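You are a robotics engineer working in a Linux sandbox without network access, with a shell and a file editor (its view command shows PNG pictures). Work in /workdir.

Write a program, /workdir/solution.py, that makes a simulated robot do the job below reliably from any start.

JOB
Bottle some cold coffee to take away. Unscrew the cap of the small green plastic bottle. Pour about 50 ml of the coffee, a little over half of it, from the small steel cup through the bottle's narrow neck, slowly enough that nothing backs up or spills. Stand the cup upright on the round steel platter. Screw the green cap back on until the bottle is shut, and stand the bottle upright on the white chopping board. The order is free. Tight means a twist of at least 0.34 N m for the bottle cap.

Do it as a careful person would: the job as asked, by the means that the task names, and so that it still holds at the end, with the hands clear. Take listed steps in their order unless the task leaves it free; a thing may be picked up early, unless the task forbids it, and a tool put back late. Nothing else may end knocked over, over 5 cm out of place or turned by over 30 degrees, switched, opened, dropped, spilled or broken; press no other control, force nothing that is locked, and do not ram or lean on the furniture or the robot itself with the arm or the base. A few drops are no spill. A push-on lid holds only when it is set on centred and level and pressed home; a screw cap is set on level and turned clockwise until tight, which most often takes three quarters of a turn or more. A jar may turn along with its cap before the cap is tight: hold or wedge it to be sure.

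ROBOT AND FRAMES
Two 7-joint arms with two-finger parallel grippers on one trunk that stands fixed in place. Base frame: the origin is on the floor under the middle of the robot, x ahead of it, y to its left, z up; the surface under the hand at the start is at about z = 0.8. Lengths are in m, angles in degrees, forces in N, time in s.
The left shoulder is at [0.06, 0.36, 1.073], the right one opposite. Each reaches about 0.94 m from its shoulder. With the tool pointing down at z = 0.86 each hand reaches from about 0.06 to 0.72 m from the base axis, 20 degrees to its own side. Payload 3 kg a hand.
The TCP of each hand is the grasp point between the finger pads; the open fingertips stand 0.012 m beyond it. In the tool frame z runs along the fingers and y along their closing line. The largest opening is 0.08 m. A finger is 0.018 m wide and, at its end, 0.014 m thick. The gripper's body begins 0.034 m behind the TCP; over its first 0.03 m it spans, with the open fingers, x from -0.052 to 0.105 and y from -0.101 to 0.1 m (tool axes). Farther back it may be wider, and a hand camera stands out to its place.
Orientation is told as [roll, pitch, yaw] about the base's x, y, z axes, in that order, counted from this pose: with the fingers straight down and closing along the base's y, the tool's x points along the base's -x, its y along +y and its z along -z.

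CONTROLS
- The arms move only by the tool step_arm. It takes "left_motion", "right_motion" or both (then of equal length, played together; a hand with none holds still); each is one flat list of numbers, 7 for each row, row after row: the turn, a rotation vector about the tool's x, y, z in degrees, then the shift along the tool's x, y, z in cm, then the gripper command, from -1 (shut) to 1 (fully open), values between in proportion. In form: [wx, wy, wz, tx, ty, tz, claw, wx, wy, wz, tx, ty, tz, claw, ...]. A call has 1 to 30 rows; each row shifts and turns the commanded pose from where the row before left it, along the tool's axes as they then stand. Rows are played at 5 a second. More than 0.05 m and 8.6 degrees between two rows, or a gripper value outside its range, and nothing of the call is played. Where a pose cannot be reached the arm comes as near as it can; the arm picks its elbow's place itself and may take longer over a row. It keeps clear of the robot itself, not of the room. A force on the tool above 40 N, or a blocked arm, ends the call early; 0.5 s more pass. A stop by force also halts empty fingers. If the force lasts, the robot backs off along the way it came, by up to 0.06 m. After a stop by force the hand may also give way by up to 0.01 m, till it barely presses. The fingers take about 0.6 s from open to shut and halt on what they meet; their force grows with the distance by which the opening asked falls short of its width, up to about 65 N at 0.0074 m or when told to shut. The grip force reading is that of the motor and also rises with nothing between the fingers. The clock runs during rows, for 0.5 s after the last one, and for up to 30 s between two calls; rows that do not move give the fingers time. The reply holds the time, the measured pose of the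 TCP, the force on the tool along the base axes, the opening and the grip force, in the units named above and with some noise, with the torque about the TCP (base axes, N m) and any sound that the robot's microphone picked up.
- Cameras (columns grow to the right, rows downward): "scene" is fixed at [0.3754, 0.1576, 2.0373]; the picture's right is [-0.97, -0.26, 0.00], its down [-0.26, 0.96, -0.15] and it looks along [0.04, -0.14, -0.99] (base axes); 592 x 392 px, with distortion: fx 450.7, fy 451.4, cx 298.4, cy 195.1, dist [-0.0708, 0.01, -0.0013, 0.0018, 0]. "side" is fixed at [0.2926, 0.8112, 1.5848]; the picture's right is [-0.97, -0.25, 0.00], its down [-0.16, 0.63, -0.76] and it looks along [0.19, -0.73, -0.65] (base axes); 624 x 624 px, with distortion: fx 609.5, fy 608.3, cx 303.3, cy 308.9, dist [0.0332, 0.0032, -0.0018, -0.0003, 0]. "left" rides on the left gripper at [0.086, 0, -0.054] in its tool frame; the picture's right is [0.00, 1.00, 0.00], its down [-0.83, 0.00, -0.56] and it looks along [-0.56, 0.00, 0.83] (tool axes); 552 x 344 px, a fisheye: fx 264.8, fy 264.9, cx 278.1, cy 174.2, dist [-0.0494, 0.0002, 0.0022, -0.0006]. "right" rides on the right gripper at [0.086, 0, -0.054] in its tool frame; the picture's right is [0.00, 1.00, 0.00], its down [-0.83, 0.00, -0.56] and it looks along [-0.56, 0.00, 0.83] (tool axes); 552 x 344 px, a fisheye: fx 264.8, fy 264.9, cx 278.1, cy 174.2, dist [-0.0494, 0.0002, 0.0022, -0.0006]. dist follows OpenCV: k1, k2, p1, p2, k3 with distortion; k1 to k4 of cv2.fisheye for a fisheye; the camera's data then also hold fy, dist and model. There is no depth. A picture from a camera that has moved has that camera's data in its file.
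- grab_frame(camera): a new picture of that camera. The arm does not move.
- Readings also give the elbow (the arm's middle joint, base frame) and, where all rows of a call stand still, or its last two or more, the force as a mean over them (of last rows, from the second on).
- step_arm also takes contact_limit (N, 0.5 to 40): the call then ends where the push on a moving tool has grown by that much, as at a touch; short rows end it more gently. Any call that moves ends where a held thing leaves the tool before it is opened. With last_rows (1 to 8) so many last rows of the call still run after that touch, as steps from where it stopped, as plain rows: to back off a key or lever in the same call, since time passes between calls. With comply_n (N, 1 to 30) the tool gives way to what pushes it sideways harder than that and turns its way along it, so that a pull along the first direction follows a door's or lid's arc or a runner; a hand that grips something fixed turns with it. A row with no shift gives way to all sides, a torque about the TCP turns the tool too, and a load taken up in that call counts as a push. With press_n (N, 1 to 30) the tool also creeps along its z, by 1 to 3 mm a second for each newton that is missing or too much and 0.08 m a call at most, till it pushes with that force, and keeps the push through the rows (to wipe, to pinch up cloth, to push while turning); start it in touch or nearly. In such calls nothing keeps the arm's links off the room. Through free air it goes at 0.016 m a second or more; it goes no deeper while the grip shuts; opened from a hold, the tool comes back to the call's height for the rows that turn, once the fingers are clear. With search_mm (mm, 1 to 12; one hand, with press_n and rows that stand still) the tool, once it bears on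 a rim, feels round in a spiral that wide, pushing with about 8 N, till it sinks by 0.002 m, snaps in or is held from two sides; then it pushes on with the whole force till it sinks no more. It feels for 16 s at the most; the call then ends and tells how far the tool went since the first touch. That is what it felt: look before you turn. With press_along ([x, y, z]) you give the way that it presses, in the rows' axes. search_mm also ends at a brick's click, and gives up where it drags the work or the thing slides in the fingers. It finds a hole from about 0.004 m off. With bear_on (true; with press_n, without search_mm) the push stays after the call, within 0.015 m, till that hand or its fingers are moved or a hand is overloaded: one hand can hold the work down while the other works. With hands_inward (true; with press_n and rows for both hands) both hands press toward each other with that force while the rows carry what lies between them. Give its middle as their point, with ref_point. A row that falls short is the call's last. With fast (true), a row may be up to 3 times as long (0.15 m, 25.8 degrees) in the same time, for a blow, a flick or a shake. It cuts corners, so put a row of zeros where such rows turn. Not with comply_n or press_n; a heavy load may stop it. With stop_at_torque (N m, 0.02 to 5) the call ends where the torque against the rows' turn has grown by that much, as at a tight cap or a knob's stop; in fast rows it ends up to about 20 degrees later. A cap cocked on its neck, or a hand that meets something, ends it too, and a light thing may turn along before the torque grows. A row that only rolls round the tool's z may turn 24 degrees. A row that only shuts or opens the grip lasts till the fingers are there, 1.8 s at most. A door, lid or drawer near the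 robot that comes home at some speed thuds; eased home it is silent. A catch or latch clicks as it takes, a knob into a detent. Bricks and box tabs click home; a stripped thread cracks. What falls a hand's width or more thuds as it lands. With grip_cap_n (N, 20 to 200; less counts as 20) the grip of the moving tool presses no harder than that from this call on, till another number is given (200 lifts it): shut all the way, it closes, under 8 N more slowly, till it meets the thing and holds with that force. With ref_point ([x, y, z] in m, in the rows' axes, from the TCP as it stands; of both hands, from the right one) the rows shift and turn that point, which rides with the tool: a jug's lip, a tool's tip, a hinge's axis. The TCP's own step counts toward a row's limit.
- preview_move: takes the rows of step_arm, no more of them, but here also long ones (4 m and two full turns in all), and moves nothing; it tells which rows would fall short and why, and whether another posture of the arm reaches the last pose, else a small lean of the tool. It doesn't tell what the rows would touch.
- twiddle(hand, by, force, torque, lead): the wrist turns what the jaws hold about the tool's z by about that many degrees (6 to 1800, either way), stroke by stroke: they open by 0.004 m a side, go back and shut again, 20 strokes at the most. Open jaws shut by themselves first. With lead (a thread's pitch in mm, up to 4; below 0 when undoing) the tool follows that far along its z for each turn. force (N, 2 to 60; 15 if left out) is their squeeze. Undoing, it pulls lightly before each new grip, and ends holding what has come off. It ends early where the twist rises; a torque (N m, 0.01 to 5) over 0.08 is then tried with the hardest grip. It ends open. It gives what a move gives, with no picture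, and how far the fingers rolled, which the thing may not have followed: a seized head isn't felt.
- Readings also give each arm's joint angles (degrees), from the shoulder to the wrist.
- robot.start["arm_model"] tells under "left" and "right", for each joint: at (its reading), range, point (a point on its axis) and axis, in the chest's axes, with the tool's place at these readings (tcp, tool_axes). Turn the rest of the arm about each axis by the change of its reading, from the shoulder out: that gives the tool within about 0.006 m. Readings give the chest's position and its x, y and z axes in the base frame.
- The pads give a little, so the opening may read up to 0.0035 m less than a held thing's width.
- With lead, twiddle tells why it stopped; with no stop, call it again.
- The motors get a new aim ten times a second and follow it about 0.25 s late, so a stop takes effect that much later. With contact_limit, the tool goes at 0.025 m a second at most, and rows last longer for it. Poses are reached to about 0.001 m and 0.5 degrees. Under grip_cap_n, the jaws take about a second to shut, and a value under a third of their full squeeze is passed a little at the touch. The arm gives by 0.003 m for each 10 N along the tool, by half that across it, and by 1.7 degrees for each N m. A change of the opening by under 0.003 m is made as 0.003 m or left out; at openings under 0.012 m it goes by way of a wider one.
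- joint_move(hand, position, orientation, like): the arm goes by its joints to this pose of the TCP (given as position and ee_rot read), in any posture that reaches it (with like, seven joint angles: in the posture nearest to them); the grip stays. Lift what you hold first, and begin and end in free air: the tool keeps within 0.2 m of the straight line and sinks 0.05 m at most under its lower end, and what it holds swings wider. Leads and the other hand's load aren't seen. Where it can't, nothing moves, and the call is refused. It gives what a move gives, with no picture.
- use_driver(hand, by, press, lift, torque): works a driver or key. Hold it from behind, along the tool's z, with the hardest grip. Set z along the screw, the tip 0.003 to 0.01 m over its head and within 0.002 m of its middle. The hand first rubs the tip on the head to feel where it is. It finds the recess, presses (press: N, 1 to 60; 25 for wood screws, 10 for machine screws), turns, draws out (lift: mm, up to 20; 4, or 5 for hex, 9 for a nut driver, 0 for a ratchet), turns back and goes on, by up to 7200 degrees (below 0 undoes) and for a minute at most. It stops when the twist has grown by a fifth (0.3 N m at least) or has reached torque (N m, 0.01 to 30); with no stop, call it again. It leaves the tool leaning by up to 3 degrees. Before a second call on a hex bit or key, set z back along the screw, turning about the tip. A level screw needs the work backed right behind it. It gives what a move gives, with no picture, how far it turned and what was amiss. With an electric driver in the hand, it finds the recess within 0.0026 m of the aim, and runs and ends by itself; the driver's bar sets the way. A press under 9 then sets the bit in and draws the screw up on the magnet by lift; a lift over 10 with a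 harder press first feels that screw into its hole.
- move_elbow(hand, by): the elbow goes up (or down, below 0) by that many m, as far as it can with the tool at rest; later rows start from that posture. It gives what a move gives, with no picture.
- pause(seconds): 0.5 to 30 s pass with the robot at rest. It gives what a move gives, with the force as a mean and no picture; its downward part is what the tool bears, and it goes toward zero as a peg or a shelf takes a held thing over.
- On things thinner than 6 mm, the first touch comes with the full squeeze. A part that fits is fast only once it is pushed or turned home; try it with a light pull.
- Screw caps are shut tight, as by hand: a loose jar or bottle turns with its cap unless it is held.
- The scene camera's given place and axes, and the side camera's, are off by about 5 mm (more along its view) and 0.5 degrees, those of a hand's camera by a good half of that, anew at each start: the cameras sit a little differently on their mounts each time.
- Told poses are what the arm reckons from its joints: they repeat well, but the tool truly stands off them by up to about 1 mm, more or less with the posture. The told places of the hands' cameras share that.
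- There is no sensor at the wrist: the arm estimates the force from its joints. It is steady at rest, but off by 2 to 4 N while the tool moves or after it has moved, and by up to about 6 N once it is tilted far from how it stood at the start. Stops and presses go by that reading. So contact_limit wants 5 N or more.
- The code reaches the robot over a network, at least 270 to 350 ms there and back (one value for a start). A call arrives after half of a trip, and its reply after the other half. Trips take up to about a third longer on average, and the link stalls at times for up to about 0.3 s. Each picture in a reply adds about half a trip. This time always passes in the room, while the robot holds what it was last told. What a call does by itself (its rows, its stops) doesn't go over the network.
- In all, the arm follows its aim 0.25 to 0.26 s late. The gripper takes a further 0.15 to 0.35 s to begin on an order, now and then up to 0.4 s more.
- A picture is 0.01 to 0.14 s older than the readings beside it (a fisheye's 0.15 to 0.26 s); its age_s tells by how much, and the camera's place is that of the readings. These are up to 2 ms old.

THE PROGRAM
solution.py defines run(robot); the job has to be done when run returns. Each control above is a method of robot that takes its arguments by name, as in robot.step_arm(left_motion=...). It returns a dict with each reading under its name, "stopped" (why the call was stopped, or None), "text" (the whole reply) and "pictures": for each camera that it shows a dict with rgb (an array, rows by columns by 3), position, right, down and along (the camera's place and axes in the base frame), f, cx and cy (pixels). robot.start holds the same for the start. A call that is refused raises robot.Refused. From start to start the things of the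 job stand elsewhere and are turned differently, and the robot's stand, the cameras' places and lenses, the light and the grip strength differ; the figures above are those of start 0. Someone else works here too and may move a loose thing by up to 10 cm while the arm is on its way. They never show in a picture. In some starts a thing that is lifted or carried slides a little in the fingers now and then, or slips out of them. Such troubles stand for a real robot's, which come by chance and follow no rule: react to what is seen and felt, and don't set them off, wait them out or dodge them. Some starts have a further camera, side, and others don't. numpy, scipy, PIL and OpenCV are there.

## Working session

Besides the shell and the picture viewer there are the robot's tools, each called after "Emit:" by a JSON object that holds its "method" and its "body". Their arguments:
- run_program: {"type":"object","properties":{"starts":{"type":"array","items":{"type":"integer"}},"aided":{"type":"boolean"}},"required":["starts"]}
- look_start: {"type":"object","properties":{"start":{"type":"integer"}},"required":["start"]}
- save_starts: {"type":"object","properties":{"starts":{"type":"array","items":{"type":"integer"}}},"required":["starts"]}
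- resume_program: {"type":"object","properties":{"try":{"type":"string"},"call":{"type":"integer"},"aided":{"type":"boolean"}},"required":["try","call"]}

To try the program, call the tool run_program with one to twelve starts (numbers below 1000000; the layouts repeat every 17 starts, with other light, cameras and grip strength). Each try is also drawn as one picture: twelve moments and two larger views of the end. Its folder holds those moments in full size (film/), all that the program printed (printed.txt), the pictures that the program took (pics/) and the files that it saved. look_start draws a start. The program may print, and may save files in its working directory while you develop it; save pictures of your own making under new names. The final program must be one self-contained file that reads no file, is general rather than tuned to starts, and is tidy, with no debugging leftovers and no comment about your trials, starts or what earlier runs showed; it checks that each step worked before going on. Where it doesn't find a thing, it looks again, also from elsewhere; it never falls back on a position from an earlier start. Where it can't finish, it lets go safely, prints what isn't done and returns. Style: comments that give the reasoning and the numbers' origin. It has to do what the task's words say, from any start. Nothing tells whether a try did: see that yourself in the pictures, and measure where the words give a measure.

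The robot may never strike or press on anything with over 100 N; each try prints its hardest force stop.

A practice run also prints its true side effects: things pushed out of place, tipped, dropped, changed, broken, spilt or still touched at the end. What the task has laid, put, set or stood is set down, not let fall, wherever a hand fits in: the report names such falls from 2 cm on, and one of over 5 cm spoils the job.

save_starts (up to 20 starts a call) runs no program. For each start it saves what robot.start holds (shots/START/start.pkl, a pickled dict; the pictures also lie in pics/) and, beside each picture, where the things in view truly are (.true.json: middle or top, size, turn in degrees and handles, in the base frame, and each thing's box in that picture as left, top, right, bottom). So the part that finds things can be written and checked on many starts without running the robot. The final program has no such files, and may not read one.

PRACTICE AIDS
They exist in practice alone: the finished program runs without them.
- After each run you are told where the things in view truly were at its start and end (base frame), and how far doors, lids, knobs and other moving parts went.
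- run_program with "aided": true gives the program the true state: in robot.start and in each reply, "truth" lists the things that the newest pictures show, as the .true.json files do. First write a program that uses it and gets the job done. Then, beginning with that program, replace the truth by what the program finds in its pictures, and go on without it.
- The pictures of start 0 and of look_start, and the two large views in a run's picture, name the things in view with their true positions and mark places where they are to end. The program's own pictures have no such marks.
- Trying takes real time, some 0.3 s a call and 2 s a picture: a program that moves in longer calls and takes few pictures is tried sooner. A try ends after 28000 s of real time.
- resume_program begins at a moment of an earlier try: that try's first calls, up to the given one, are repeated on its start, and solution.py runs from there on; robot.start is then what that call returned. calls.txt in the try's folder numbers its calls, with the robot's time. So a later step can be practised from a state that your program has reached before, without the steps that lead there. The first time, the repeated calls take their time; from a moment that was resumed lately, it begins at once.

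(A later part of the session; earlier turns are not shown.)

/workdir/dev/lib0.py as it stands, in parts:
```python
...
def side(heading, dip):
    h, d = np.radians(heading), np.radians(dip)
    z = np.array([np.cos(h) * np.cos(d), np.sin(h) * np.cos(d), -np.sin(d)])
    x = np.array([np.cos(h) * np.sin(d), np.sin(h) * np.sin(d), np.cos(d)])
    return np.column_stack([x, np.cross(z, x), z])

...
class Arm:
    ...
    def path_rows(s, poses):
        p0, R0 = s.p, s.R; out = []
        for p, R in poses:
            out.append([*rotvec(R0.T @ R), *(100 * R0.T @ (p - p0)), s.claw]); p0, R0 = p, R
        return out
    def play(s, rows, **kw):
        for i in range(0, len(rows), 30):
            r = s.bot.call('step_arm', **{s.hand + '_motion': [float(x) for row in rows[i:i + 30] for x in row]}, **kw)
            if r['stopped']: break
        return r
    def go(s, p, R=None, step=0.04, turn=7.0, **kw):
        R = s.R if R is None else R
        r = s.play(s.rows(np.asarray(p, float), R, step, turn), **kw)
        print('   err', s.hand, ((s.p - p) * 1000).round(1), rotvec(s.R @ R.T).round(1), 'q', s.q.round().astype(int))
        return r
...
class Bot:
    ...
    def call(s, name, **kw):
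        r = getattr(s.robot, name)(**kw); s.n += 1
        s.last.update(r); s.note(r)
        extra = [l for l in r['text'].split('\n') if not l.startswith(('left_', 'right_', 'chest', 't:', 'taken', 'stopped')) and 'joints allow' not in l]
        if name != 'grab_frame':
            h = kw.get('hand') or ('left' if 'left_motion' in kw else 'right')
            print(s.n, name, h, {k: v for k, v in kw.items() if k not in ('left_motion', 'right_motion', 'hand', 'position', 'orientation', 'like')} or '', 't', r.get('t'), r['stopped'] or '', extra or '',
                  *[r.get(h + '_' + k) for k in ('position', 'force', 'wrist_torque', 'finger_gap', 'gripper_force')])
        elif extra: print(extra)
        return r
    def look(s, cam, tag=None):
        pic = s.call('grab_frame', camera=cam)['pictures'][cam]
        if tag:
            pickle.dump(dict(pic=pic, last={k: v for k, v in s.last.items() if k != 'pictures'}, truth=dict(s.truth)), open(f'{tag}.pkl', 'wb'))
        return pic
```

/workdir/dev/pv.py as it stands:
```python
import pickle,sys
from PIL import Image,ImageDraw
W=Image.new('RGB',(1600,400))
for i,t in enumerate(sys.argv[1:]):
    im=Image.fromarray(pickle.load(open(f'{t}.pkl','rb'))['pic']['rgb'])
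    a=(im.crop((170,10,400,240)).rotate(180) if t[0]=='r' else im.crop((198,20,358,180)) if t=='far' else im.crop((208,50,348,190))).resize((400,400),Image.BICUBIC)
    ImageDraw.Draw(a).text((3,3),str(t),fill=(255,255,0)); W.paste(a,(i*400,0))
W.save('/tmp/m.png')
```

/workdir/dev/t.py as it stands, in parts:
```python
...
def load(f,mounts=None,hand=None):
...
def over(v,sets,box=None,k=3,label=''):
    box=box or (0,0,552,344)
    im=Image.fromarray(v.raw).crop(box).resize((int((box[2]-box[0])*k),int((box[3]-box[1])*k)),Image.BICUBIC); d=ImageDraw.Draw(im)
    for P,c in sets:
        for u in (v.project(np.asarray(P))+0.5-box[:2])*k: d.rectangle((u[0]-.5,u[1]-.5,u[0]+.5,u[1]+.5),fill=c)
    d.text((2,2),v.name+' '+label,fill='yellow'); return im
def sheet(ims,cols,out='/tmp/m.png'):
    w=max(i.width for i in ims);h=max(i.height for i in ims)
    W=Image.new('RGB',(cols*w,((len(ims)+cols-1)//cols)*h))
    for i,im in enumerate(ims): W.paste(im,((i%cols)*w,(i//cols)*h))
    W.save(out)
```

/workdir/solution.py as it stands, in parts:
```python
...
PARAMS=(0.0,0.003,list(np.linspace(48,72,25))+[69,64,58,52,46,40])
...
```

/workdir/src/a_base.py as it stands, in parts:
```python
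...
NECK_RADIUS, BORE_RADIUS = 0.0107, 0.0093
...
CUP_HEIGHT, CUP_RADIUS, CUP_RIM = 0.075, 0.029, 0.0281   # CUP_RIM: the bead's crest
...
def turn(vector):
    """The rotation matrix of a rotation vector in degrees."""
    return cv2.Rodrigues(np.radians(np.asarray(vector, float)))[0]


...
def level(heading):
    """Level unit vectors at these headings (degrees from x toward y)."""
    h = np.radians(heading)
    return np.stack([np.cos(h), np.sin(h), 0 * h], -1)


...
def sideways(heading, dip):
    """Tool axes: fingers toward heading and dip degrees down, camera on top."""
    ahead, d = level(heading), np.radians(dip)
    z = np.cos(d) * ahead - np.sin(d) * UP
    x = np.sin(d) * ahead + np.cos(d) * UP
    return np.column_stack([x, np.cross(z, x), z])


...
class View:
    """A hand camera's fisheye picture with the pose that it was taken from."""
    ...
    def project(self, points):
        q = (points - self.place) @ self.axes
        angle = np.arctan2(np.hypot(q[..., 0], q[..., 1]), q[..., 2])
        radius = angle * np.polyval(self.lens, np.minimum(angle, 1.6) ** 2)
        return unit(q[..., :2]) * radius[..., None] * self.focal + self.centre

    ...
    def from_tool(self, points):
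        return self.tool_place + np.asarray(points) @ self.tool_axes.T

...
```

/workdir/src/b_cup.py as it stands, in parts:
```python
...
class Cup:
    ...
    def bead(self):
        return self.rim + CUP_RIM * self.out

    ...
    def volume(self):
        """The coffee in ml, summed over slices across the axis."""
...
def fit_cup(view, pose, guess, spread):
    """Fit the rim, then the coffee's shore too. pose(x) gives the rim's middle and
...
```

View /tmp/m.png

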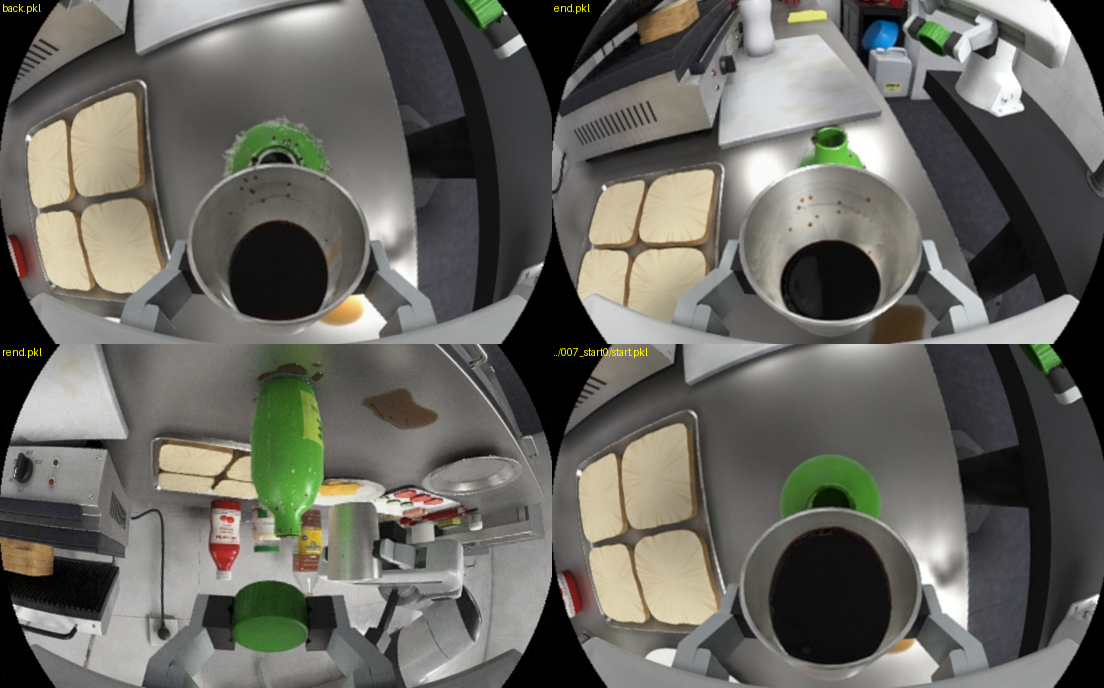

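```bash
cd /workdir/runs/008_start0 && python -c "
import pickle
from PIL import Image
W=Image.new('RGB',(1500,700))
a=Image.fromarray(pickle.load(open('back.pkl','rb'))['pic']['rgb']).crop((208,90,348,230)).resize((700,700),Image.BICUBIC)
b=Image.open('film/06_138s.png'); print(b.size); b.thumbnail((800,700))
W.paste(a,(0,0));W.paste(b,(700,0));W.save('/tmp/m.png')"
```

```text
(640, 400)
```

View /tmp/m.png

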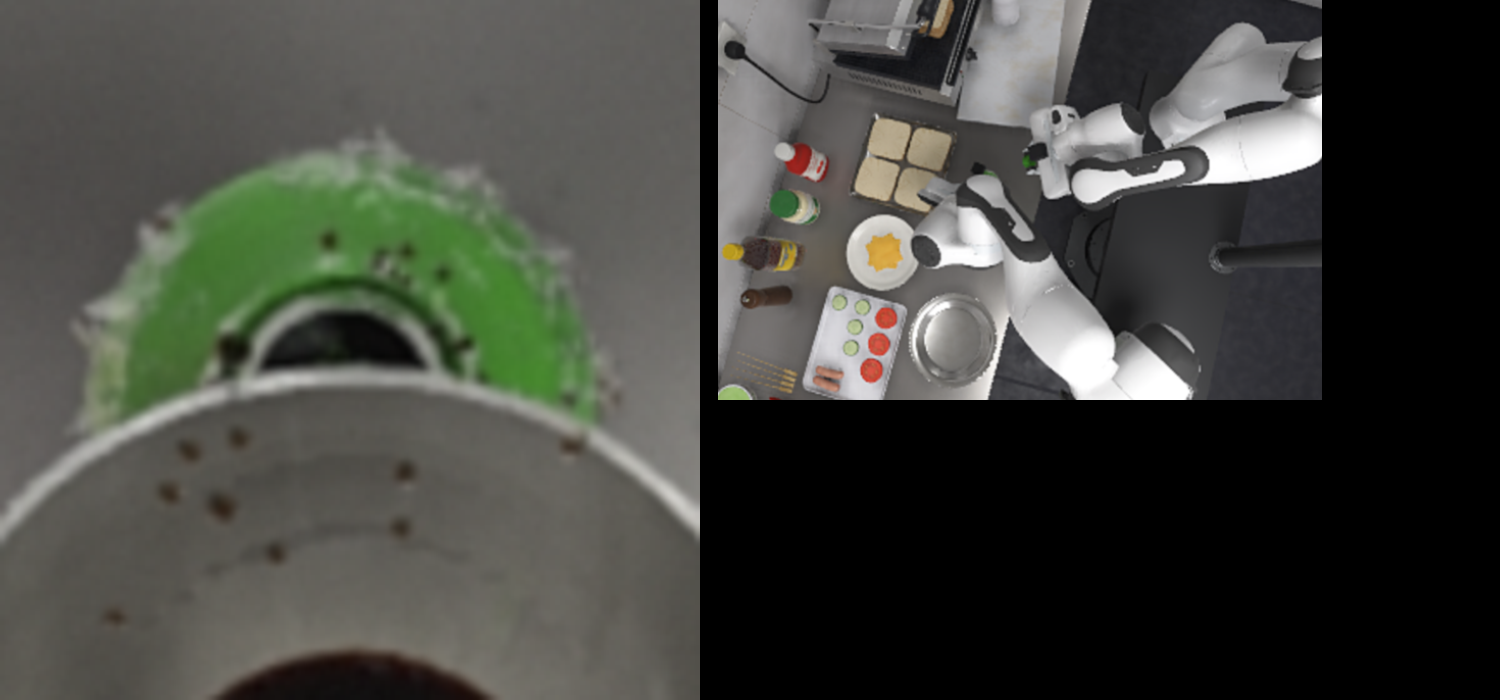

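```bash
cd /workdir && cat > dev/e6.py <<'EOF'

def run(robot):
    b = Bot(robot); L, R = b.L, b.R
    M = {'left': np.array([0.0864, 0.0001, -0.0581]), 'right': np.array([0.0865, 0.0034, -0.0537])}
    B = np.array([0.5228, -0.0148, 0.943]); h = -100; d = level(h); A = sideways(0, 15).T
    lip = np.array([0.0271, 0, -0.0026]) + A @ [CUP_RIM, 0, 0]
    def see(tag):
        v = View(b.look('left', tag), L.p, L.R, 0.055, M['left'])
        c, x, s = fit_cup(v, lambda x: (v.from_tool(x[:3]), v.tool_axes @ A @ turn([x[3], x[4], 0])), [0.027, 0, -0.0025, 0, 0], [.003, .0005, .003, .2, .2])
        print(tag, round(c.tilt, 1), round(c.volume(), 1), ((c.bead()[0] - B) * 1000).round(1))
    def pose(t, a, c):
        Rt = side(h, 15 + t); w = np.radians(t + 2.3)
        hh = (c + (NECK_RADIUS - a) * np.cos(w)) / np.sin(w)
        return B - a * d + [0, 0, hh] - Rt @ lip, Rt
    a, c, t0, calls = PARAMS
    L.go(*pose(t0, a, c), step=0.003, turn=1.5); b.call('pause', seconds=0.5)
    for i, ts in enumerate(calls):
        L.play(L.path_rows([pose(t, a, c) for t in ts]))
        if i == 0: b.look('right', 'r0')
    see('back')
    L.go(B - 0.06 * d + [0, 0, 0.04] - side(h, 15) @ lip, side(h, 15), step=0.012, turn=6); see('end'); b.look('right', 'rend')
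EOF
(cat dev/lib0.py src/a_base.py src/b_cup.py; echo "PARAMS=(0.001,0.002,49,[np.linspace(49,70,31)[1:],[66,62,58,52,46,40]])"; cat dev/e6.py) > solution.py
```

```text
(no output)
```

Emit:
{"method": "resume_program", "body": {"try": "007_start0", "call": 78}}

```text
start 0: the program ran to its end; ended at 147 s after 9 calls; force stops 0; side effects: lime bottle/cap tipped; spilled 10 ml or g; lime bottle/cap is still touched; pick cup is still touched; something was spilt; picture: runs/009_start0/film.png
truly, at the start (base frame, m): lime juice bottle middle [0.523, -0.014, 0.871], turned -157.0 degrees; steel cup middle [0.478, 0.149, 0.838], turned -26.0 degrees; platter top [0.507, 0.396, 0.804], turned 95.0 degrees; white chopping board top [0.553, -0.357, 0.814], turned -173.0 degrees; slice of bread middle [0.767, -0.387, 1.004]; slice of bread middle [0.769, -0.386, 0.991]; slice of bread middle [0.769, -0.387, 0.979]; slice of bread middle [0.769, -0.387, 0.966]; salt pot cap middle [0.61, -0.517, 0.965], turned -173.0 degrees; bottle cap middle [0.523, -0.014, 0.938], turned -157.0 degrees; left press dial middle [0.66, -0.35, 0.864], turned to 0.0 degrees (shut 0.0, open 240.0); drip tray middle [0.678, -0.454, 0.915], turned 180.0 degrees; left press lid middle [0.867, -0.334, 1.051], turned to 17.5 degrees (shut 0.0, open 42.0); chopping board middle [0.558, -0.394, 0.807], turned -173.0 degrees; salt pot middle [0.61, -0.517, 0.887], turned -173.0 degrees; steel platter middle [0.507, 0.396, 0.811], turned 95.0 degrees
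truly, at the end (base frame, m): lime juice bottle middle [0.523, -0.015, 0.871], turned -157.0 degrees; steel cup middle [0.538, 0.071, 0.945], turned -26.0 degrees; platter top [0.507, 0.396, 0.804], turned 95.0 degrees; white chopping board top [0.553, -0.357, 0.814], turned -173.0 degrees; bottle cap middle [0.425, -0.073, 0.99], turned 7.0 degrees; slice of bread middle [0.711, 0.037, 0.81]; slice of bread middle [0.711, -0.079, 0.81]; right counter drawer middle [0.554, 0.147, 0.676], slid to 0.0 (shut 0.0, open 0.38); bread tray middle [0.77, -0.02, 0.807], turned 180.0 degrees; slice of cheese middle [0.75, 0.225, 0.811]; slice of cheese middle [0.75, 0.225, 0.808]; side plate middle [0.75, 0.225, 0.81], turned 180.0 degrees; slice of bread middle [0.827, 0.038, 0.81]; steel platter middle [0.507, 0.396, 0.811], turned 95.0 degrees; slice of bread middle [0.826, -0.079, 0.81]; slice of tomato middle [0.695, 0.39, 0.808], turned 180.0 degrees
truly, parts that move: left press dial turns from 0 (shut) to 240 (open) degrees: 0 at the start, 0 to 0 on the way, 0 at the end; left press lid turns from 0 (shut) to 42 (open) degrees: 17.5 at the start, 17.5 to 17.5 on the way, 17.5 at the end; right counter drawer slides from 0 (shut) to 380 (open) mm: 0 at the start, 0 to 0 on the way, 0 at the end
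1 step_arm left  t 131.6   [0.5301, 0.028, 0.9603] [-1.9, 1.7, -1.4] [0.02, -0.36, 0.35] 0.0549 37.5
   err left [-0.1  0.8 -0. ] [-0.  -0.1  0.1] q [ 25  10   6 126  37  40  83]
2 pause right {'seconds': 0.5} t 133.0   [0.4223, -0.0749, 0.9934] [1.5, 0.6, 0.4] [0.07, 0.11, -0.01] 0.0281 62.5
3 step_arm left  t 139.9   [0.5293, 0.0219, 0.9704] [-0.3, 0.8, -1.1] [-0.06, 0.04, 0.01] 0.0547 36.9
5 step_arm left  t 142.5   [0.5308, 0.0279, 0.9573] [-3.5, 0.5, -0.7] [0.22, -0.42, 0.37] 0.0547 36.7
back 39.7 31.3 [ 0.9  1.  13.9]
7 step_arm left  t 145.4   [0.5385, 0.0765, 0.9565] [-5.4, 2.3, -0.8] [0.2, -0.5, 0.67] 0.0547 36.7
   err left [-0.4  0.1  0.3] [ 0.3 -0.2 -0. ] q [  8  19   4 126  82  75  36]
end 0.3 34.3 [ 9.8 59.  40.2]
```

```bash
cd /workdir/runs/009_start0 && python ../../dev/pv.py r0 back end rend
```

```text
(no output)
```

View /tmp/m.png

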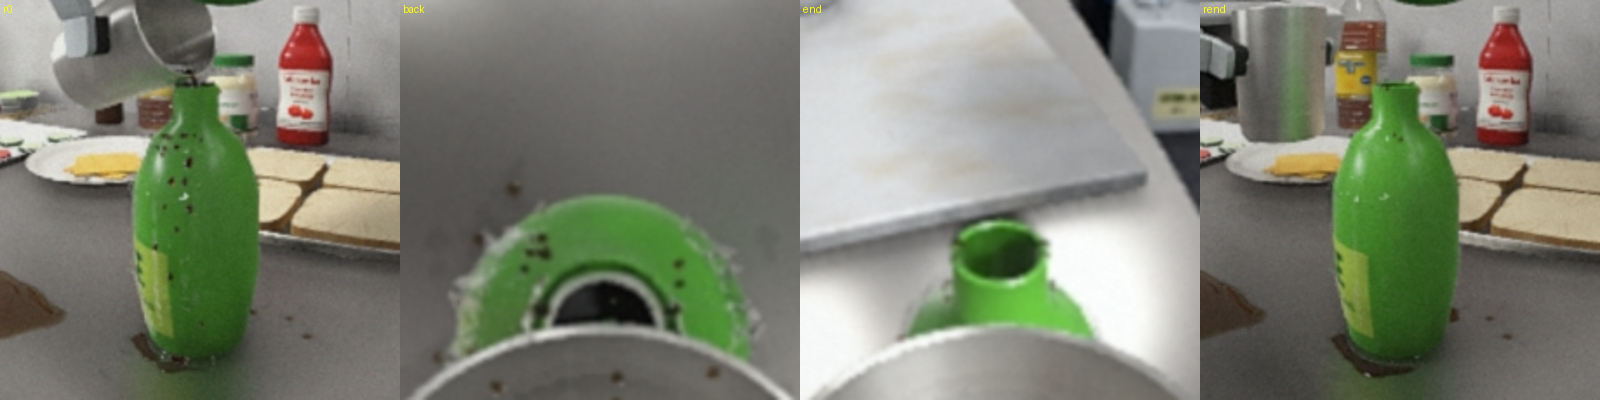

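```bash
cd /workdir/runs && ls 006_start0 005_start0 004_start0 && cd 006_start0 && python -c "
import pickle
from PIL import Image,ImageDraw
import sys
sys.path.insert(0,'/workdir/dev')
from t import *
ims=[]
for t in ['r53a','r59a','r65a','r71a','r53b','r59b','r65b','r71b']:
    v=load(t+'.pkl',{'right':np.array([0.0865, 0.0034, -0.0537])})
    u=v.project(np.array([0.49,0.11,0.935])).astype(int)
    ims.append(over(v,[],(u[0]-55,u[1]-55,u[0]+55,u[1]+55),3.6).rotate(180))
    print(np.linalg.norm(v.place-[0.49,0.11,0.95]), v.place)
sheet(ims,4)"
```

```text
004_start0:
back.pkl
calls.txt
end.pkl
film
film.png
p0.pkl
p30.pkl
pics
printed.txt
r0.pkl
r30.pkl
rend.pkl
solution.py
start.pkl

005_start0:
back.pkl
calls.txt
end.pkl
far.pkl
film
film.png
p0.pkl
p120.pkl
p150.pkl
p180.pkl
p210.pkl
p30.pkl
p60.pkl
p90.pkl
pics
printed.txt
rend.pkl
solution.py
start.pkl

006_start0:
calls.txt
end.pkl
film
film.png
pics
printed.txt
r53a.pkl
r53b.pkl
r59a.pkl
r59b.pkl
r65a.pkl
r65b.pkl
r71a.pkl
r71b.pkl
solution.py
start.pkl
0.16006342603818263 [ 0.3855 -0.0099  0.9319]
0.16013833725373802 [ 0.3855 -0.01    0.9319]
0.16006342603818263 [ 0.3855 -0.0099  0.9319]
0.16013833725373802 [ 0.3855 -0.01    0.9319]
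0.16006342603818263 [ 0.3855 -0.0099  0.9319]
0.16013833725373802 [ 0.3855 -0.01    0.9319]
0.16006342603818263 [ 0.3855 -0.0099  0.9319]
0.16013833725373802 [ 0.3855 -0.01    0.9319]
```

View /tmp/m.png

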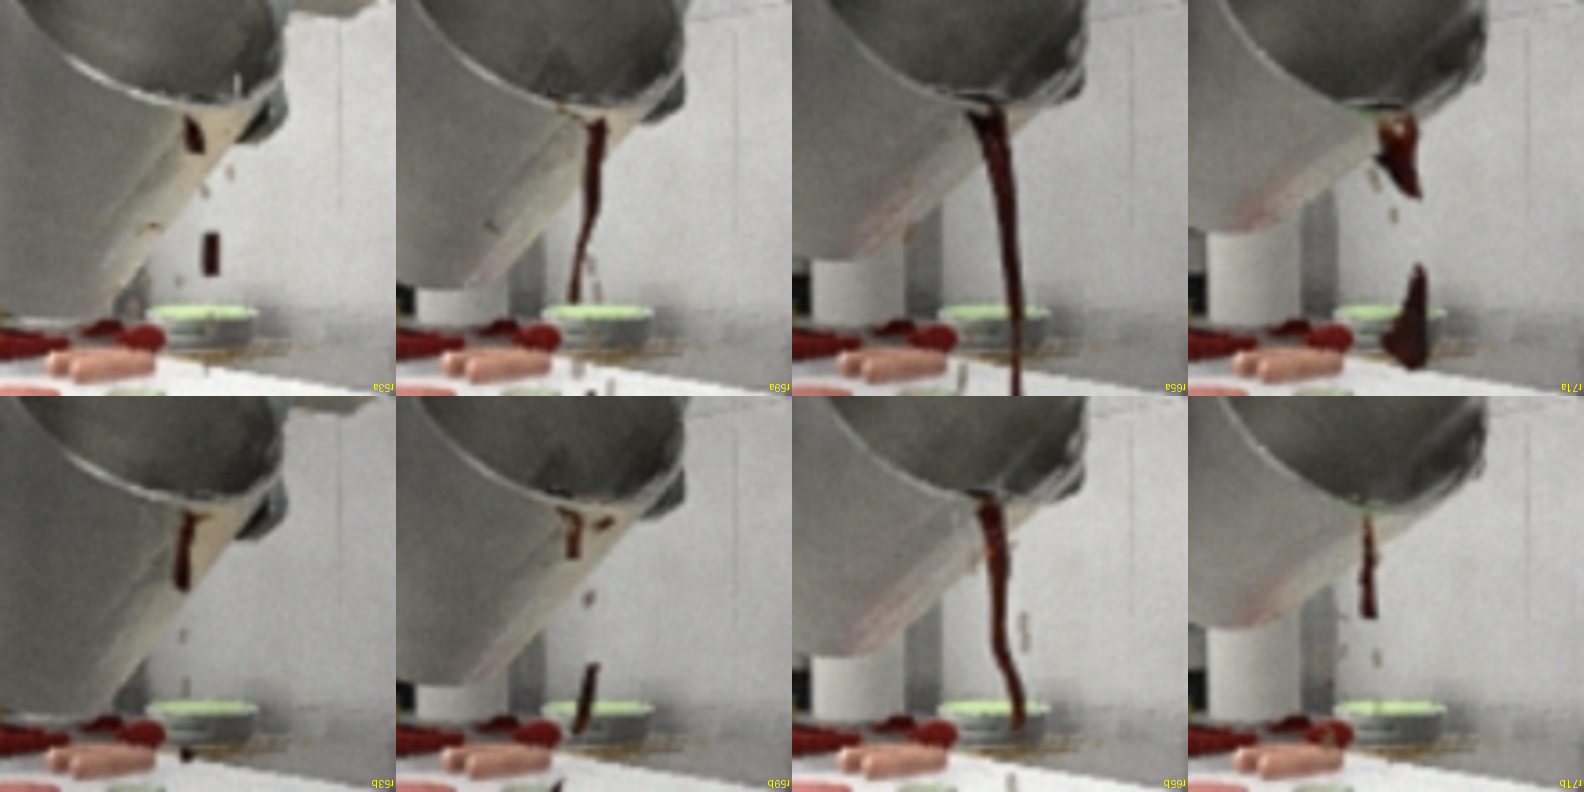

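```bash
cd /workdir && sed -i "s/^        print('   err'/        if s.bot.verbose: print('   err'/; s/        if name != 'grab_frame':/        if name != 'grab_frame' and (s.verbose or r['stopped'] or extra):/" dev/lib0.py && cat > dev/p.sh <<'EOF'
#!/bin/bash
cd /workdir; (cat dev/lib0.py src/a_base.py src/b_cup.py; echo "PARAMS=$1"; cat dev/e6.py) > solution.py
EOF
chmod +x dev/p.sh; dev/p.sh "(-0.003,0.002,49,[np.linspace(49,70,31)[1:],[66,62,58,52,46,40]])"
```

```text
(no output)
```

Emit:
{"method": "resume_program", "body": {"try": "007_start0", "call": 78}}

```text
start 0: the program ran to its end; ended at 147 s after 9 calls; force stops 0; side effects: lime bottle/cap tipped; spilled 13 ml or g; lime bottle/cap is still touched; pick cup is still touched; something was spilt; picture: runs/010_start0/film.png
truly, at the start (base frame, m): lime juice bottle middle [0.523, -0.014, 0.871], turned -157.0 degrees; steel cup middle [0.478, 0.149, 0.838], turned -26.0 degrees; platter top [0.507, 0.396, 0.804], turned 95.0 degrees; white chopping board top [0.553, -0.357, 0.814], turned -173.0 degrees; slice of bread middle [0.767, -0.387, 1.004]; slice of bread middle [0.769, -0.386, 0.991]; slice of bread middle [0.769, -0.387, 0.979]; slice of bread middle [0.769, -0.387, 0.966]; salt pot cap middle [0.61, -0.517, 0.965], turned -173.0 degrees; bottle cap middle [0.523, -0.014, 0.938], turned -157.0 degrees; left press dial middle [0.66, -0.35, 0.864], turned to 0.0 degrees (shut 0.0, open 240.0); drip tray middle [0.678, -0.454, 0.915], turned 180.0 degrees; left press lid middle [0.867, -0.334, 1.051], turned to 17.5 degrees (shut 0.0, open 42.0); chopping board middle [0.558, -0.394, 0.807], turned -173.0 degrees; salt pot middle [0.61, -0.517, 0.887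], turned -173.0 degrees; steel platter middle [0.507, 0.396, 0.811], turned 95.0 degrees
truly, at the end (base frame, m): lime juice bottle middle [0.523, -0.015, 0.871], turned -157.0 degrees; steel cup middle [0.538, 0.071, 0.945], turned -25.0 degrees; platter top [0.507, 0.396, 0.804], turned 95.0 degrees; white chopping board top [0.553, -0.357, 0.814], turned -173.0 degrees; bottle cap middle [0.425, -0.073, 0.99], turned 7.0 degrees; slice of bread middle [0.711, 0.037, 0.81]; slice of bread middle [0.711, -0.079, 0.81]; right counter drawer middle [0.554, 0.147, 0.676], slid to 0.0 (shut 0.0, open 0.38); bread tray middle [0.77, -0.02, 0.807], turned 180.0 degrees; slice of cheese middle [0.75, 0.225, 0.811]; slice of cheese middle [0.75, 0.225, 0.808]; side plate middle [0.75, 0.225, 0.81], turned 180.0 degrees; slice of bread middle [0.827, 0.038, 0.81]; steel platter middle [0.507, 0.396, 0.811], turned 95.0 degrees; slice of bread middle [0.826, -0.079, 0.81]; slice of tomato middle [0.695, 0.39, 0.808], turned 180.0 degrees
truly, parts that move: left press dial turns from 0 (shut) to 240 (open) degrees: 0 at the start, 0 to 0 on the way, 0 at the end; left press lid turns from 0 (shut) to 42 (open) degrees: 17.5 at the start, 17.5 to 17.5 on the way, 17.5 at the end; right counter drawer slides from 0 (shut) to 380 (open) mm: 0 at the start, 0 to 0 on the way, 0 at the end
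back 40.1 29.7 [-0.  -3.2 17.7]
end 0.4 31.8 [10.6 59.6 40.3]
```

```bash
cd /workdir; dev/p.sh "(0.000,0.014,49,[np.linspace(49,70,31)[1:],[66,62,58,52,46,40]])"
```

```text
(no output)
```

Emit:
{"method": "resume_program", "body": {"try": "007_start0", "call": 78}}

```text
start 0: the program ran to its end; ended at 147 s after 9 calls; force stops 0; side effects: lime bottle/cap tipped; spilled 11 ml or g; lime bottle/cap is still touched; pick cup is still touched; something was spilt; picture: runs/011_start0/film.png
truly, at the start (base frame, m): lime juice bottle middle [0.523, -0.014, 0.871], turned -157.0 degrees; steel cup middle [0.478, 0.149, 0.838], turned -26.0 degrees; platter top [0.507, 0.396, 0.804], turned 95.0 degrees; white chopping board top [0.553, -0.357, 0.814], turned -173.0 degrees; slice of bread middle [0.767, -0.387, 1.004]; slice of bread middle [0.769, -0.386, 0.991]; slice of bread middle [0.769, -0.387, 0.979]; slice of bread middle [0.769, -0.387, 0.966]; salt pot cap middle [0.61, -0.517, 0.965], turned -173.0 degrees; bottle cap middle [0.523, -0.014, 0.938], turned -157.0 degrees; left press dial middle [0.66, -0.35, 0.864], turned to 0.0 degrees (shut 0.0, open 240.0); drip tray middle [0.678, -0.454, 0.915], turned 180.0 degrees; left press lid middle [0.867, -0.334, 1.051], turned to 17.5 degrees (shut 0.0, open 42.0); chopping board middle [0.558, -0.394, 0.807], turned -173.0 degrees; salt pot middle [0.61, -0.517, 0.887], turned -173.0 degrees; steel platter middle [0.507, 0.396, 0.811], turned 95.0 degrees
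truly, at the end (base frame, m): lime juice bottle middle [0.523, -0.015, 0.871], turned -157.0 degrees; steel cup middle [0.538, 0.071, 0.945], turned -25.0 degrees; platter top [0.507, 0.396, 0.804], turned 95.0 degrees; white chopping board top [0.553, -0.357, 0.814], turned -173.0 degrees; bottle cap middle [0.425, -0.073, 0.99], turned 7.0 degrees; slice of bread middle [0.711, 0.037, 0.81]; slice of bread middle [0.711, -0.079, 0.81]; right counter drawer middle [0.554, 0.147, 0.676], slid to 0.0 (shut 0.0, open 0.38); bread tray middle [0.77, -0.02, 0.807], turned 180.0 degrees; slice of cheese middle [0.75, 0.225, 0.811]; slice of cheese middle [0.75, 0.225, 0.808]; side plate middle [0.75, 0.225, 0.81], turned 180.0 degrees; slice of bread middle [0.827, 0.038, 0.81]; steel platter middle [0.507, 0.396, 0.811], turned 95.0 degrees; slice of bread middle [0.826, -0.079, 0.81]; slice of tomato middle [0.695, 0.39, 0.808], turned 180.0 degrees
truly, parts that move: left press dial turns from 0 (shut) to 240 (open) degrees: 0 at the start, 0 to 0 on the way, 0 at the end; left press lid turns from 0 (shut) to 42 (open) degrees: 17.5 at the start, 17.5 to 17.5 on the way, 17.5 at the end; right counter drawer slides from 0 (shut) to 380 (open) mm: 0 at the start, 0 to 0 on the way, 0 at the end
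back 40.2 31.5 [-0.4 -0.1 32. ]
end 0.3 34.6 [10.5 58.9 39.9]
```

```bash
cd /workdir; cat > dev/pv2.py <<'EOF'
import pickle,sys,glob
from PIL import Image,ImageDraw
runs=sys.argv[1:]
W=Image.new('RGB',(400*len(runs),1000))
for j,r in enumerate(runs):
  d=glob.glob(f'/workdir/runs/{int(r):03d}_*')[0]
  for i,t in enumerate(['r0','rend','back']):
    try: im=Image.fromarray(pickle.load(open(f'{d}/{t}.pkl','rb'))['pic']['rgb'])
    except Exception: continue
    a=im.crop((180,10,390,220)).rotate(180).resize((400,400),Image.BICUBIC) if t[0]=='r' else im.crop((208,105,348,175)).resize((400,200),Image.BICUBIC)
    ImageDraw.Draw(a).text((3,3),r+' '+str(t),fill=(255,255,0)); W.paste(a,(j*400,i*400))
W.save('/tmp/m.png')
EOF
python dev/pv2.py 8 9 10 11
```

```text
(no output)
```

View /tmp/m.png

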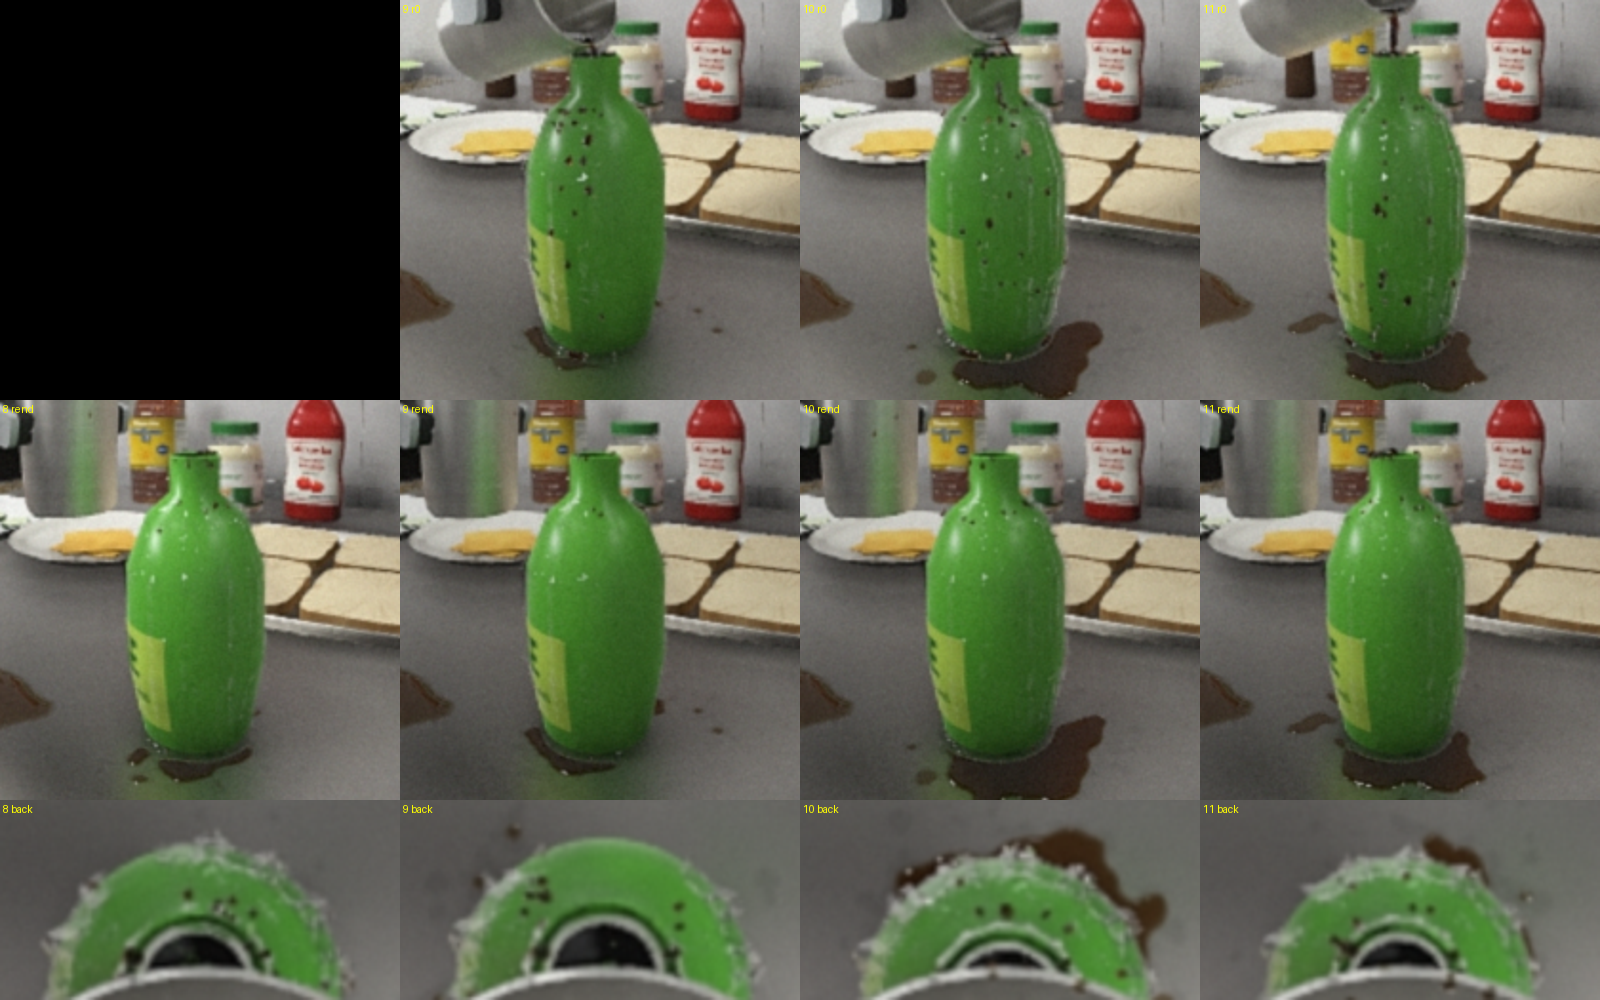

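```bash
cd /workdir; dev/p.sh "(0.0025,0.0015,48,[list(np.linspace(48,75,19)[1:])+[70,63,56,50,45,40]])"
```

```text
(no output)
```

Emit:
{"method": "resume_program", "body": {"try": "007_start0", "call": 78}}

```text
start 0: the program ran to its end; ended at 143 s after 8 calls; force stops 0; side effects: lime bottle/cap tipped; spilled 11 ml or g; lime bottle/cap is still touched; pick cup is still touched; something was spilt; picture: runs/012_start0/film.png
truly, at the start (base frame, m): lime juice bottle middle [0.523, -0.014, 0.871], turned -157.0 degrees; steel cup middle [0.478, 0.149, 0.838], turned -26.0 degrees; platter top [0.507, 0.396, 0.804], turned 95.0 degrees; white chopping board top [0.553, -0.357, 0.814], turned -173.0 degrees; slice of bread middle [0.767, -0.387, 1.004]; slice of bread middle [0.769, -0.386, 0.991]; slice of bread middle [0.769, -0.387, 0.979]; slice of bread middle [0.769, -0.387, 0.966]; salt pot cap middle [0.61, -0.517, 0.965], turned -173.0 degrees; bottle cap middle [0.523, -0.014, 0.938], turned -157.0 degrees; left press dial middle [0.66, -0.35, 0.864], turned to 0.0 degrees (shut 0.0, open 240.0); drip tray middle [0.678, -0.454, 0.915], turned 180.0 degrees; left press lid middle [0.867, -0.334, 1.051], turned to 17.5 degrees (shut 0.0, open 42.0); chopping board middle [0.558, -0.394, 0.807], turned -173.0 degrees; salt pot middle [0.61, -0.517, 0.887], turned -173.0 degrees; steel platter middle [0.507, 0.396, 0.811], turned 95.0 degrees
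truly, at the end (base frame, m): lime juice bottle middle [0.523, -0.015, 0.871], turned -157.0 degrees; steel cup middle [0.538, 0.071, 0.945], turned -25.0 degrees; platter top [0.507, 0.396, 0.804], turned 95.0 degrees; white chopping board top [0.553, -0.357, 0.814], turned -173.0 degrees; bottle cap middle [0.425, -0.073, 0.99], turned 7.0 degrees; slice of bread middle [0.711, 0.037, 0.81]; slice of bread middle [0.711, -0.079, 0.81]; right counter drawer middle [0.554, 0.147, 0.676], slid to 0.0 (shut 0.0, open 0.38); bread tray middle [0.77, -0.02, 0.807], turned 180.0 degrees; slice of cheese middle [0.75, 0.225, 0.811]; slice of cheese middle [0.75, 0.225, 0.808]; side plate middle [0.75, 0.225, 0.81], turned 180.0 degrees; slice of bread middle [0.827, 0.038, 0.81]; steel platter middle [0.507, 0.396, 0.811], turned 95.0 degrees; slice of bread middle [0.826, -0.079, 0.81]; slice of tomato middle [0.695, 0.39, 0.808], turned 180.0 degrees
truly, parts that move: left press dial turns from 0 (shut) to 240 (open) degrees: 0 at the start, 0 to 0 on the way, 0 at the end; left press lid turns from 0 (shut) to 42 (open) degrees: 17.5 at the start, 17.5 to 17.5 on the way, 17.5 at the end; right counter drawer slides from 0 (shut) to 380 (open) mm: 0 at the start, 0 to 0 on the way, 0 at the end
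back 40.1 26.6 [ 0.2  2.3 11.2]
end 0.1 29.6 [10.2 58.5 40. ]
```

```bash
cd /workdir; dev/p.sh "(0.001,0.0005,48,[list(np.linspace(48,73,26)[1:])+[68,61,54,47,40]])"
```

```text
(no output)
```

Emit:
{"method": "resume_program", "body": {"try": "007_start0", "call": 78}}

```text
start 0: the program ran to its end; ended at 145 s after 8 calls; force stops 0; side effects: lime bottle/cap tipped; spilled 10 ml or g; lime bottle/cap is still touched; pick cup is still touched; something was spilt; picture: runs/013_start0/film.png
truly, at the start (base frame, m): lime juice bottle middle [0.523, -0.014, 0.871], turned -157.0 degrees; steel cup middle [0.478, 0.149, 0.838], turned -26.0 degrees; platter top [0.507, 0.396, 0.804], turned 95.0 degrees; white chopping board top [0.553, -0.357, 0.814], turned -173.0 degrees; slice of bread middle [0.767, -0.387, 1.004]; slice of bread middle [0.769, -0.386, 0.991]; slice of bread middle [0.769, -0.387, 0.979]; slice of bread middle [0.769, -0.387, 0.966]; salt pot cap middle [0.61, -0.517, 0.965], turned -173.0 degrees; bottle cap middle [0.523, -0.014, 0.938], turned -157.0 degrees; left press dial middle [0.66, -0.35, 0.864], turned to 0.0 degrees (shut 0.0, open 240.0); drip tray middle [0.678, -0.454, 0.915], turned 180.0 degrees; left press lid middle [0.867, -0.334, 1.051], turned to 17.5 degrees (shut 0.0, open 42.0); chopping board middle [0.558, -0.394, 0.807], turned -173.0 degrees; salt pot middle [0.61, -0.517, 0.887], turned -173.0 degrees; steel platter middle [0.507, 0.396, 0.811], turned 95.0 degrees
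truly, at the end (base frame, m): lime juice bottle middle [0.523, -0.015, 0.871], turned -157.0 degrees; steel cup middle [0.538, 0.07, 0.945], turned -25.0 degrees; platter top [0.507, 0.396, 0.804], turned 95.0 degrees; white chopping board top [0.553, -0.357, 0.814], turned -173.0 degrees; bottle cap middle [0.425, -0.073, 0.99], turned 7.0 degrees; slice of bread middle [0.711, 0.037, 0.81]; slice of bread middle [0.711, -0.079, 0.81]; right counter drawer middle [0.554, 0.147, 0.676], slid to 0.0 (shut 0.0, open 0.38); bread tray middle [0.77, -0.02, 0.807], turned 180.0 degrees; slice of cheese middle [0.75, 0.225, 0.811]; slice of cheese middle [0.75, 0.225, 0.808]; side plate middle [0.75, 0.225, 0.81], turned 180.0 degrees; slice of bread middle [0.827, 0.038, 0.81]; steel platter middle [0.507, 0.396, 0.811], turned 95.0 degrees; slice of bread middle [0.826, -0.079, 0.81]; slice of tomato middle [0.695, 0.39, 0.808], turned 180.0 degrees
truly, parts that move: left press dial turns from 0 (shut) to 240 (open) degrees: 0 at the start, 0 to 0 on the way, 0 at the end; left press lid turns from 0 (shut) to 42 (open) degrees: 17.5 at the start, 17.5 to 17.5 on the way, 17.5 at the end; right counter drawer slides from 0 (shut) to 380 (open) mm: 0 at the start, 0 to 0 on the way, 0 at the end
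back 39.4 33.6 [ 0.2  1.4 11.9]
end 0.8 38.8 [10.4 58.8 41. ]
```

```bash
cd /workdir; python dev/pv2.py 4 5 12 13
```

```text
(no output)
```

View /tmp/m.png

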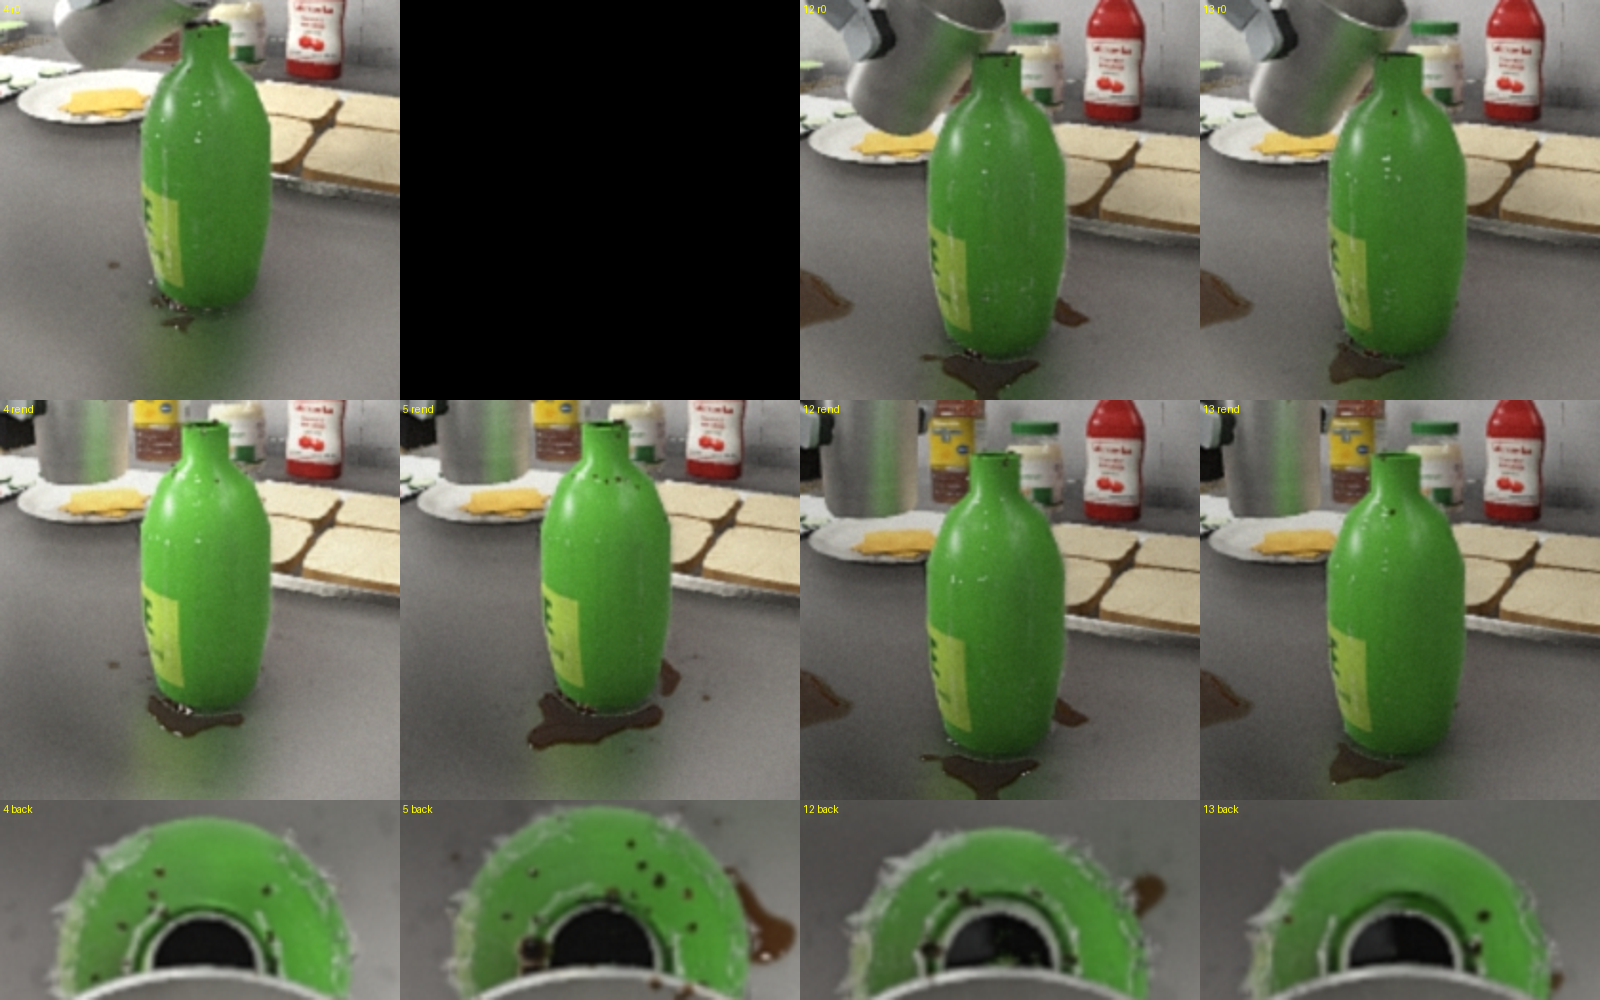

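```bash
cd /workdir; dev/p.sh "(0.005,0.016,48,[list(np.linspace(48,73,26)[1:])+[68,61,54,47,40]])"
```

```text
(no output)
```

Emit:
{"method": "resume_program", "body": {"try": "007_start0", "call": 78}}

```text
start 0: the program ran to its end; ended at 145 s after 8 calls; force stops 0; side effects: lime bottle/cap tipped; spilled 8 ml or g; lime bottle/cap is still touched; pick cup is still touched; something was spilt; picture: runs/014_start0/film.png
truly, at the start (base frame, m): lime juice bottle middle [0.523, -0.014, 0.871], turned -157.0 degrees; steel cup middle [0.478, 0.149, 0.838], turned -26.0 degrees; platter top [0.507, 0.396, 0.804], turned 95.0 degrees; white chopping board top [0.553, -0.357, 0.814], turned -173.0 degrees; slice of bread middle [0.767, -0.387, 1.004]; slice of bread middle [0.769, -0.386, 0.991]; slice of bread middle [0.769, -0.387, 0.979]; slice of bread middle [0.769, -0.387, 0.966]; salt pot cap middle [0.61, -0.517, 0.965], turned -173.0 degrees; bottle cap middle [0.523, -0.014, 0.938], turned -157.0 degrees; left press dial middle [0.66, -0.35, 0.864], turned to 0.0 degrees (shut 0.0, open 240.0); drip tray middle [0.678, -0.454, 0.915], turned 180.0 degrees; left press lid middle [0.867, -0.334, 1.051], turned to 17.5 degrees (shut 0.0, open 42.0); chopping board middle [0.558, -0.394, 0.807], turned -173.0 degrees; salt pot middle [0.61, -0.517, 0.887], turned -173.0 degrees; steel platter middle [0.507, 0.396, 0.811], turned 95.0 degrees
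truly, at the end (base frame, m): lime juice bottle middle [0.523, -0.015, 0.871], turned -157.0 degrees; steel cup middle [0.538, 0.072, 0.945], turned -25.0 degrees; platter top [0.507, 0.396, 0.804], turned 95.0 degrees; white chopping board top [0.553, -0.357, 0.814], turned -173.0 degrees; bottle cap middle [0.425, -0.073, 0.99], turned 7.0 degrees; slice of bread middle [0.711, 0.037, 0.81]; slice of bread middle [0.711, -0.079, 0.81]; right counter drawer middle [0.554, 0.147, 0.676], slid to 0.0 (shut 0.0, open 0.38); bread tray middle [0.77, -0.02, 0.807], turned 180.0 degrees; slice of cheese middle [0.75, 0.225, 0.811]; slice of cheese middle [0.75, 0.225, 0.808]; side plate middle [0.75, 0.225, 0.81], turned 180.0 degrees; slice of bread middle [0.827, 0.038, 0.81]; steel platter middle [0.507, 0.396, 0.811], turned 95.0 degrees; slice of bread middle [0.826, -0.079, 0.81]; slice of tomato middle [0.695, 0.39, 0.808], turned 180.0 degrees
truly, parts that move: left press dial turns from 0 (shut) to 240 (open) degrees: 0 at the start, 0 to 0 on the way, 0 at the end; left press lid turns from 0 (shut) to 42 (open) degrees: 17.5 at the start, 17.5 to 17.5 on the way, 17.5 at the end; right counter drawer slides from 0 (shut) to 380 (open) mm: 0 at the start, 0 to 0 on the way, 0 at the end
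back 39.8 29.5 [ 1.1  4.3 29.6]
end 0.4 31.6 [10.7 60.1 40.4]
```

```bash
cd /workdir; dev/p.sh "(-0.001,0.002,49,[np.linspace(49,61,31)[1:],list(np.linspace(61,71,26)[1:])+[68,61,54,47,40]])"
```

```text
(no output)
```

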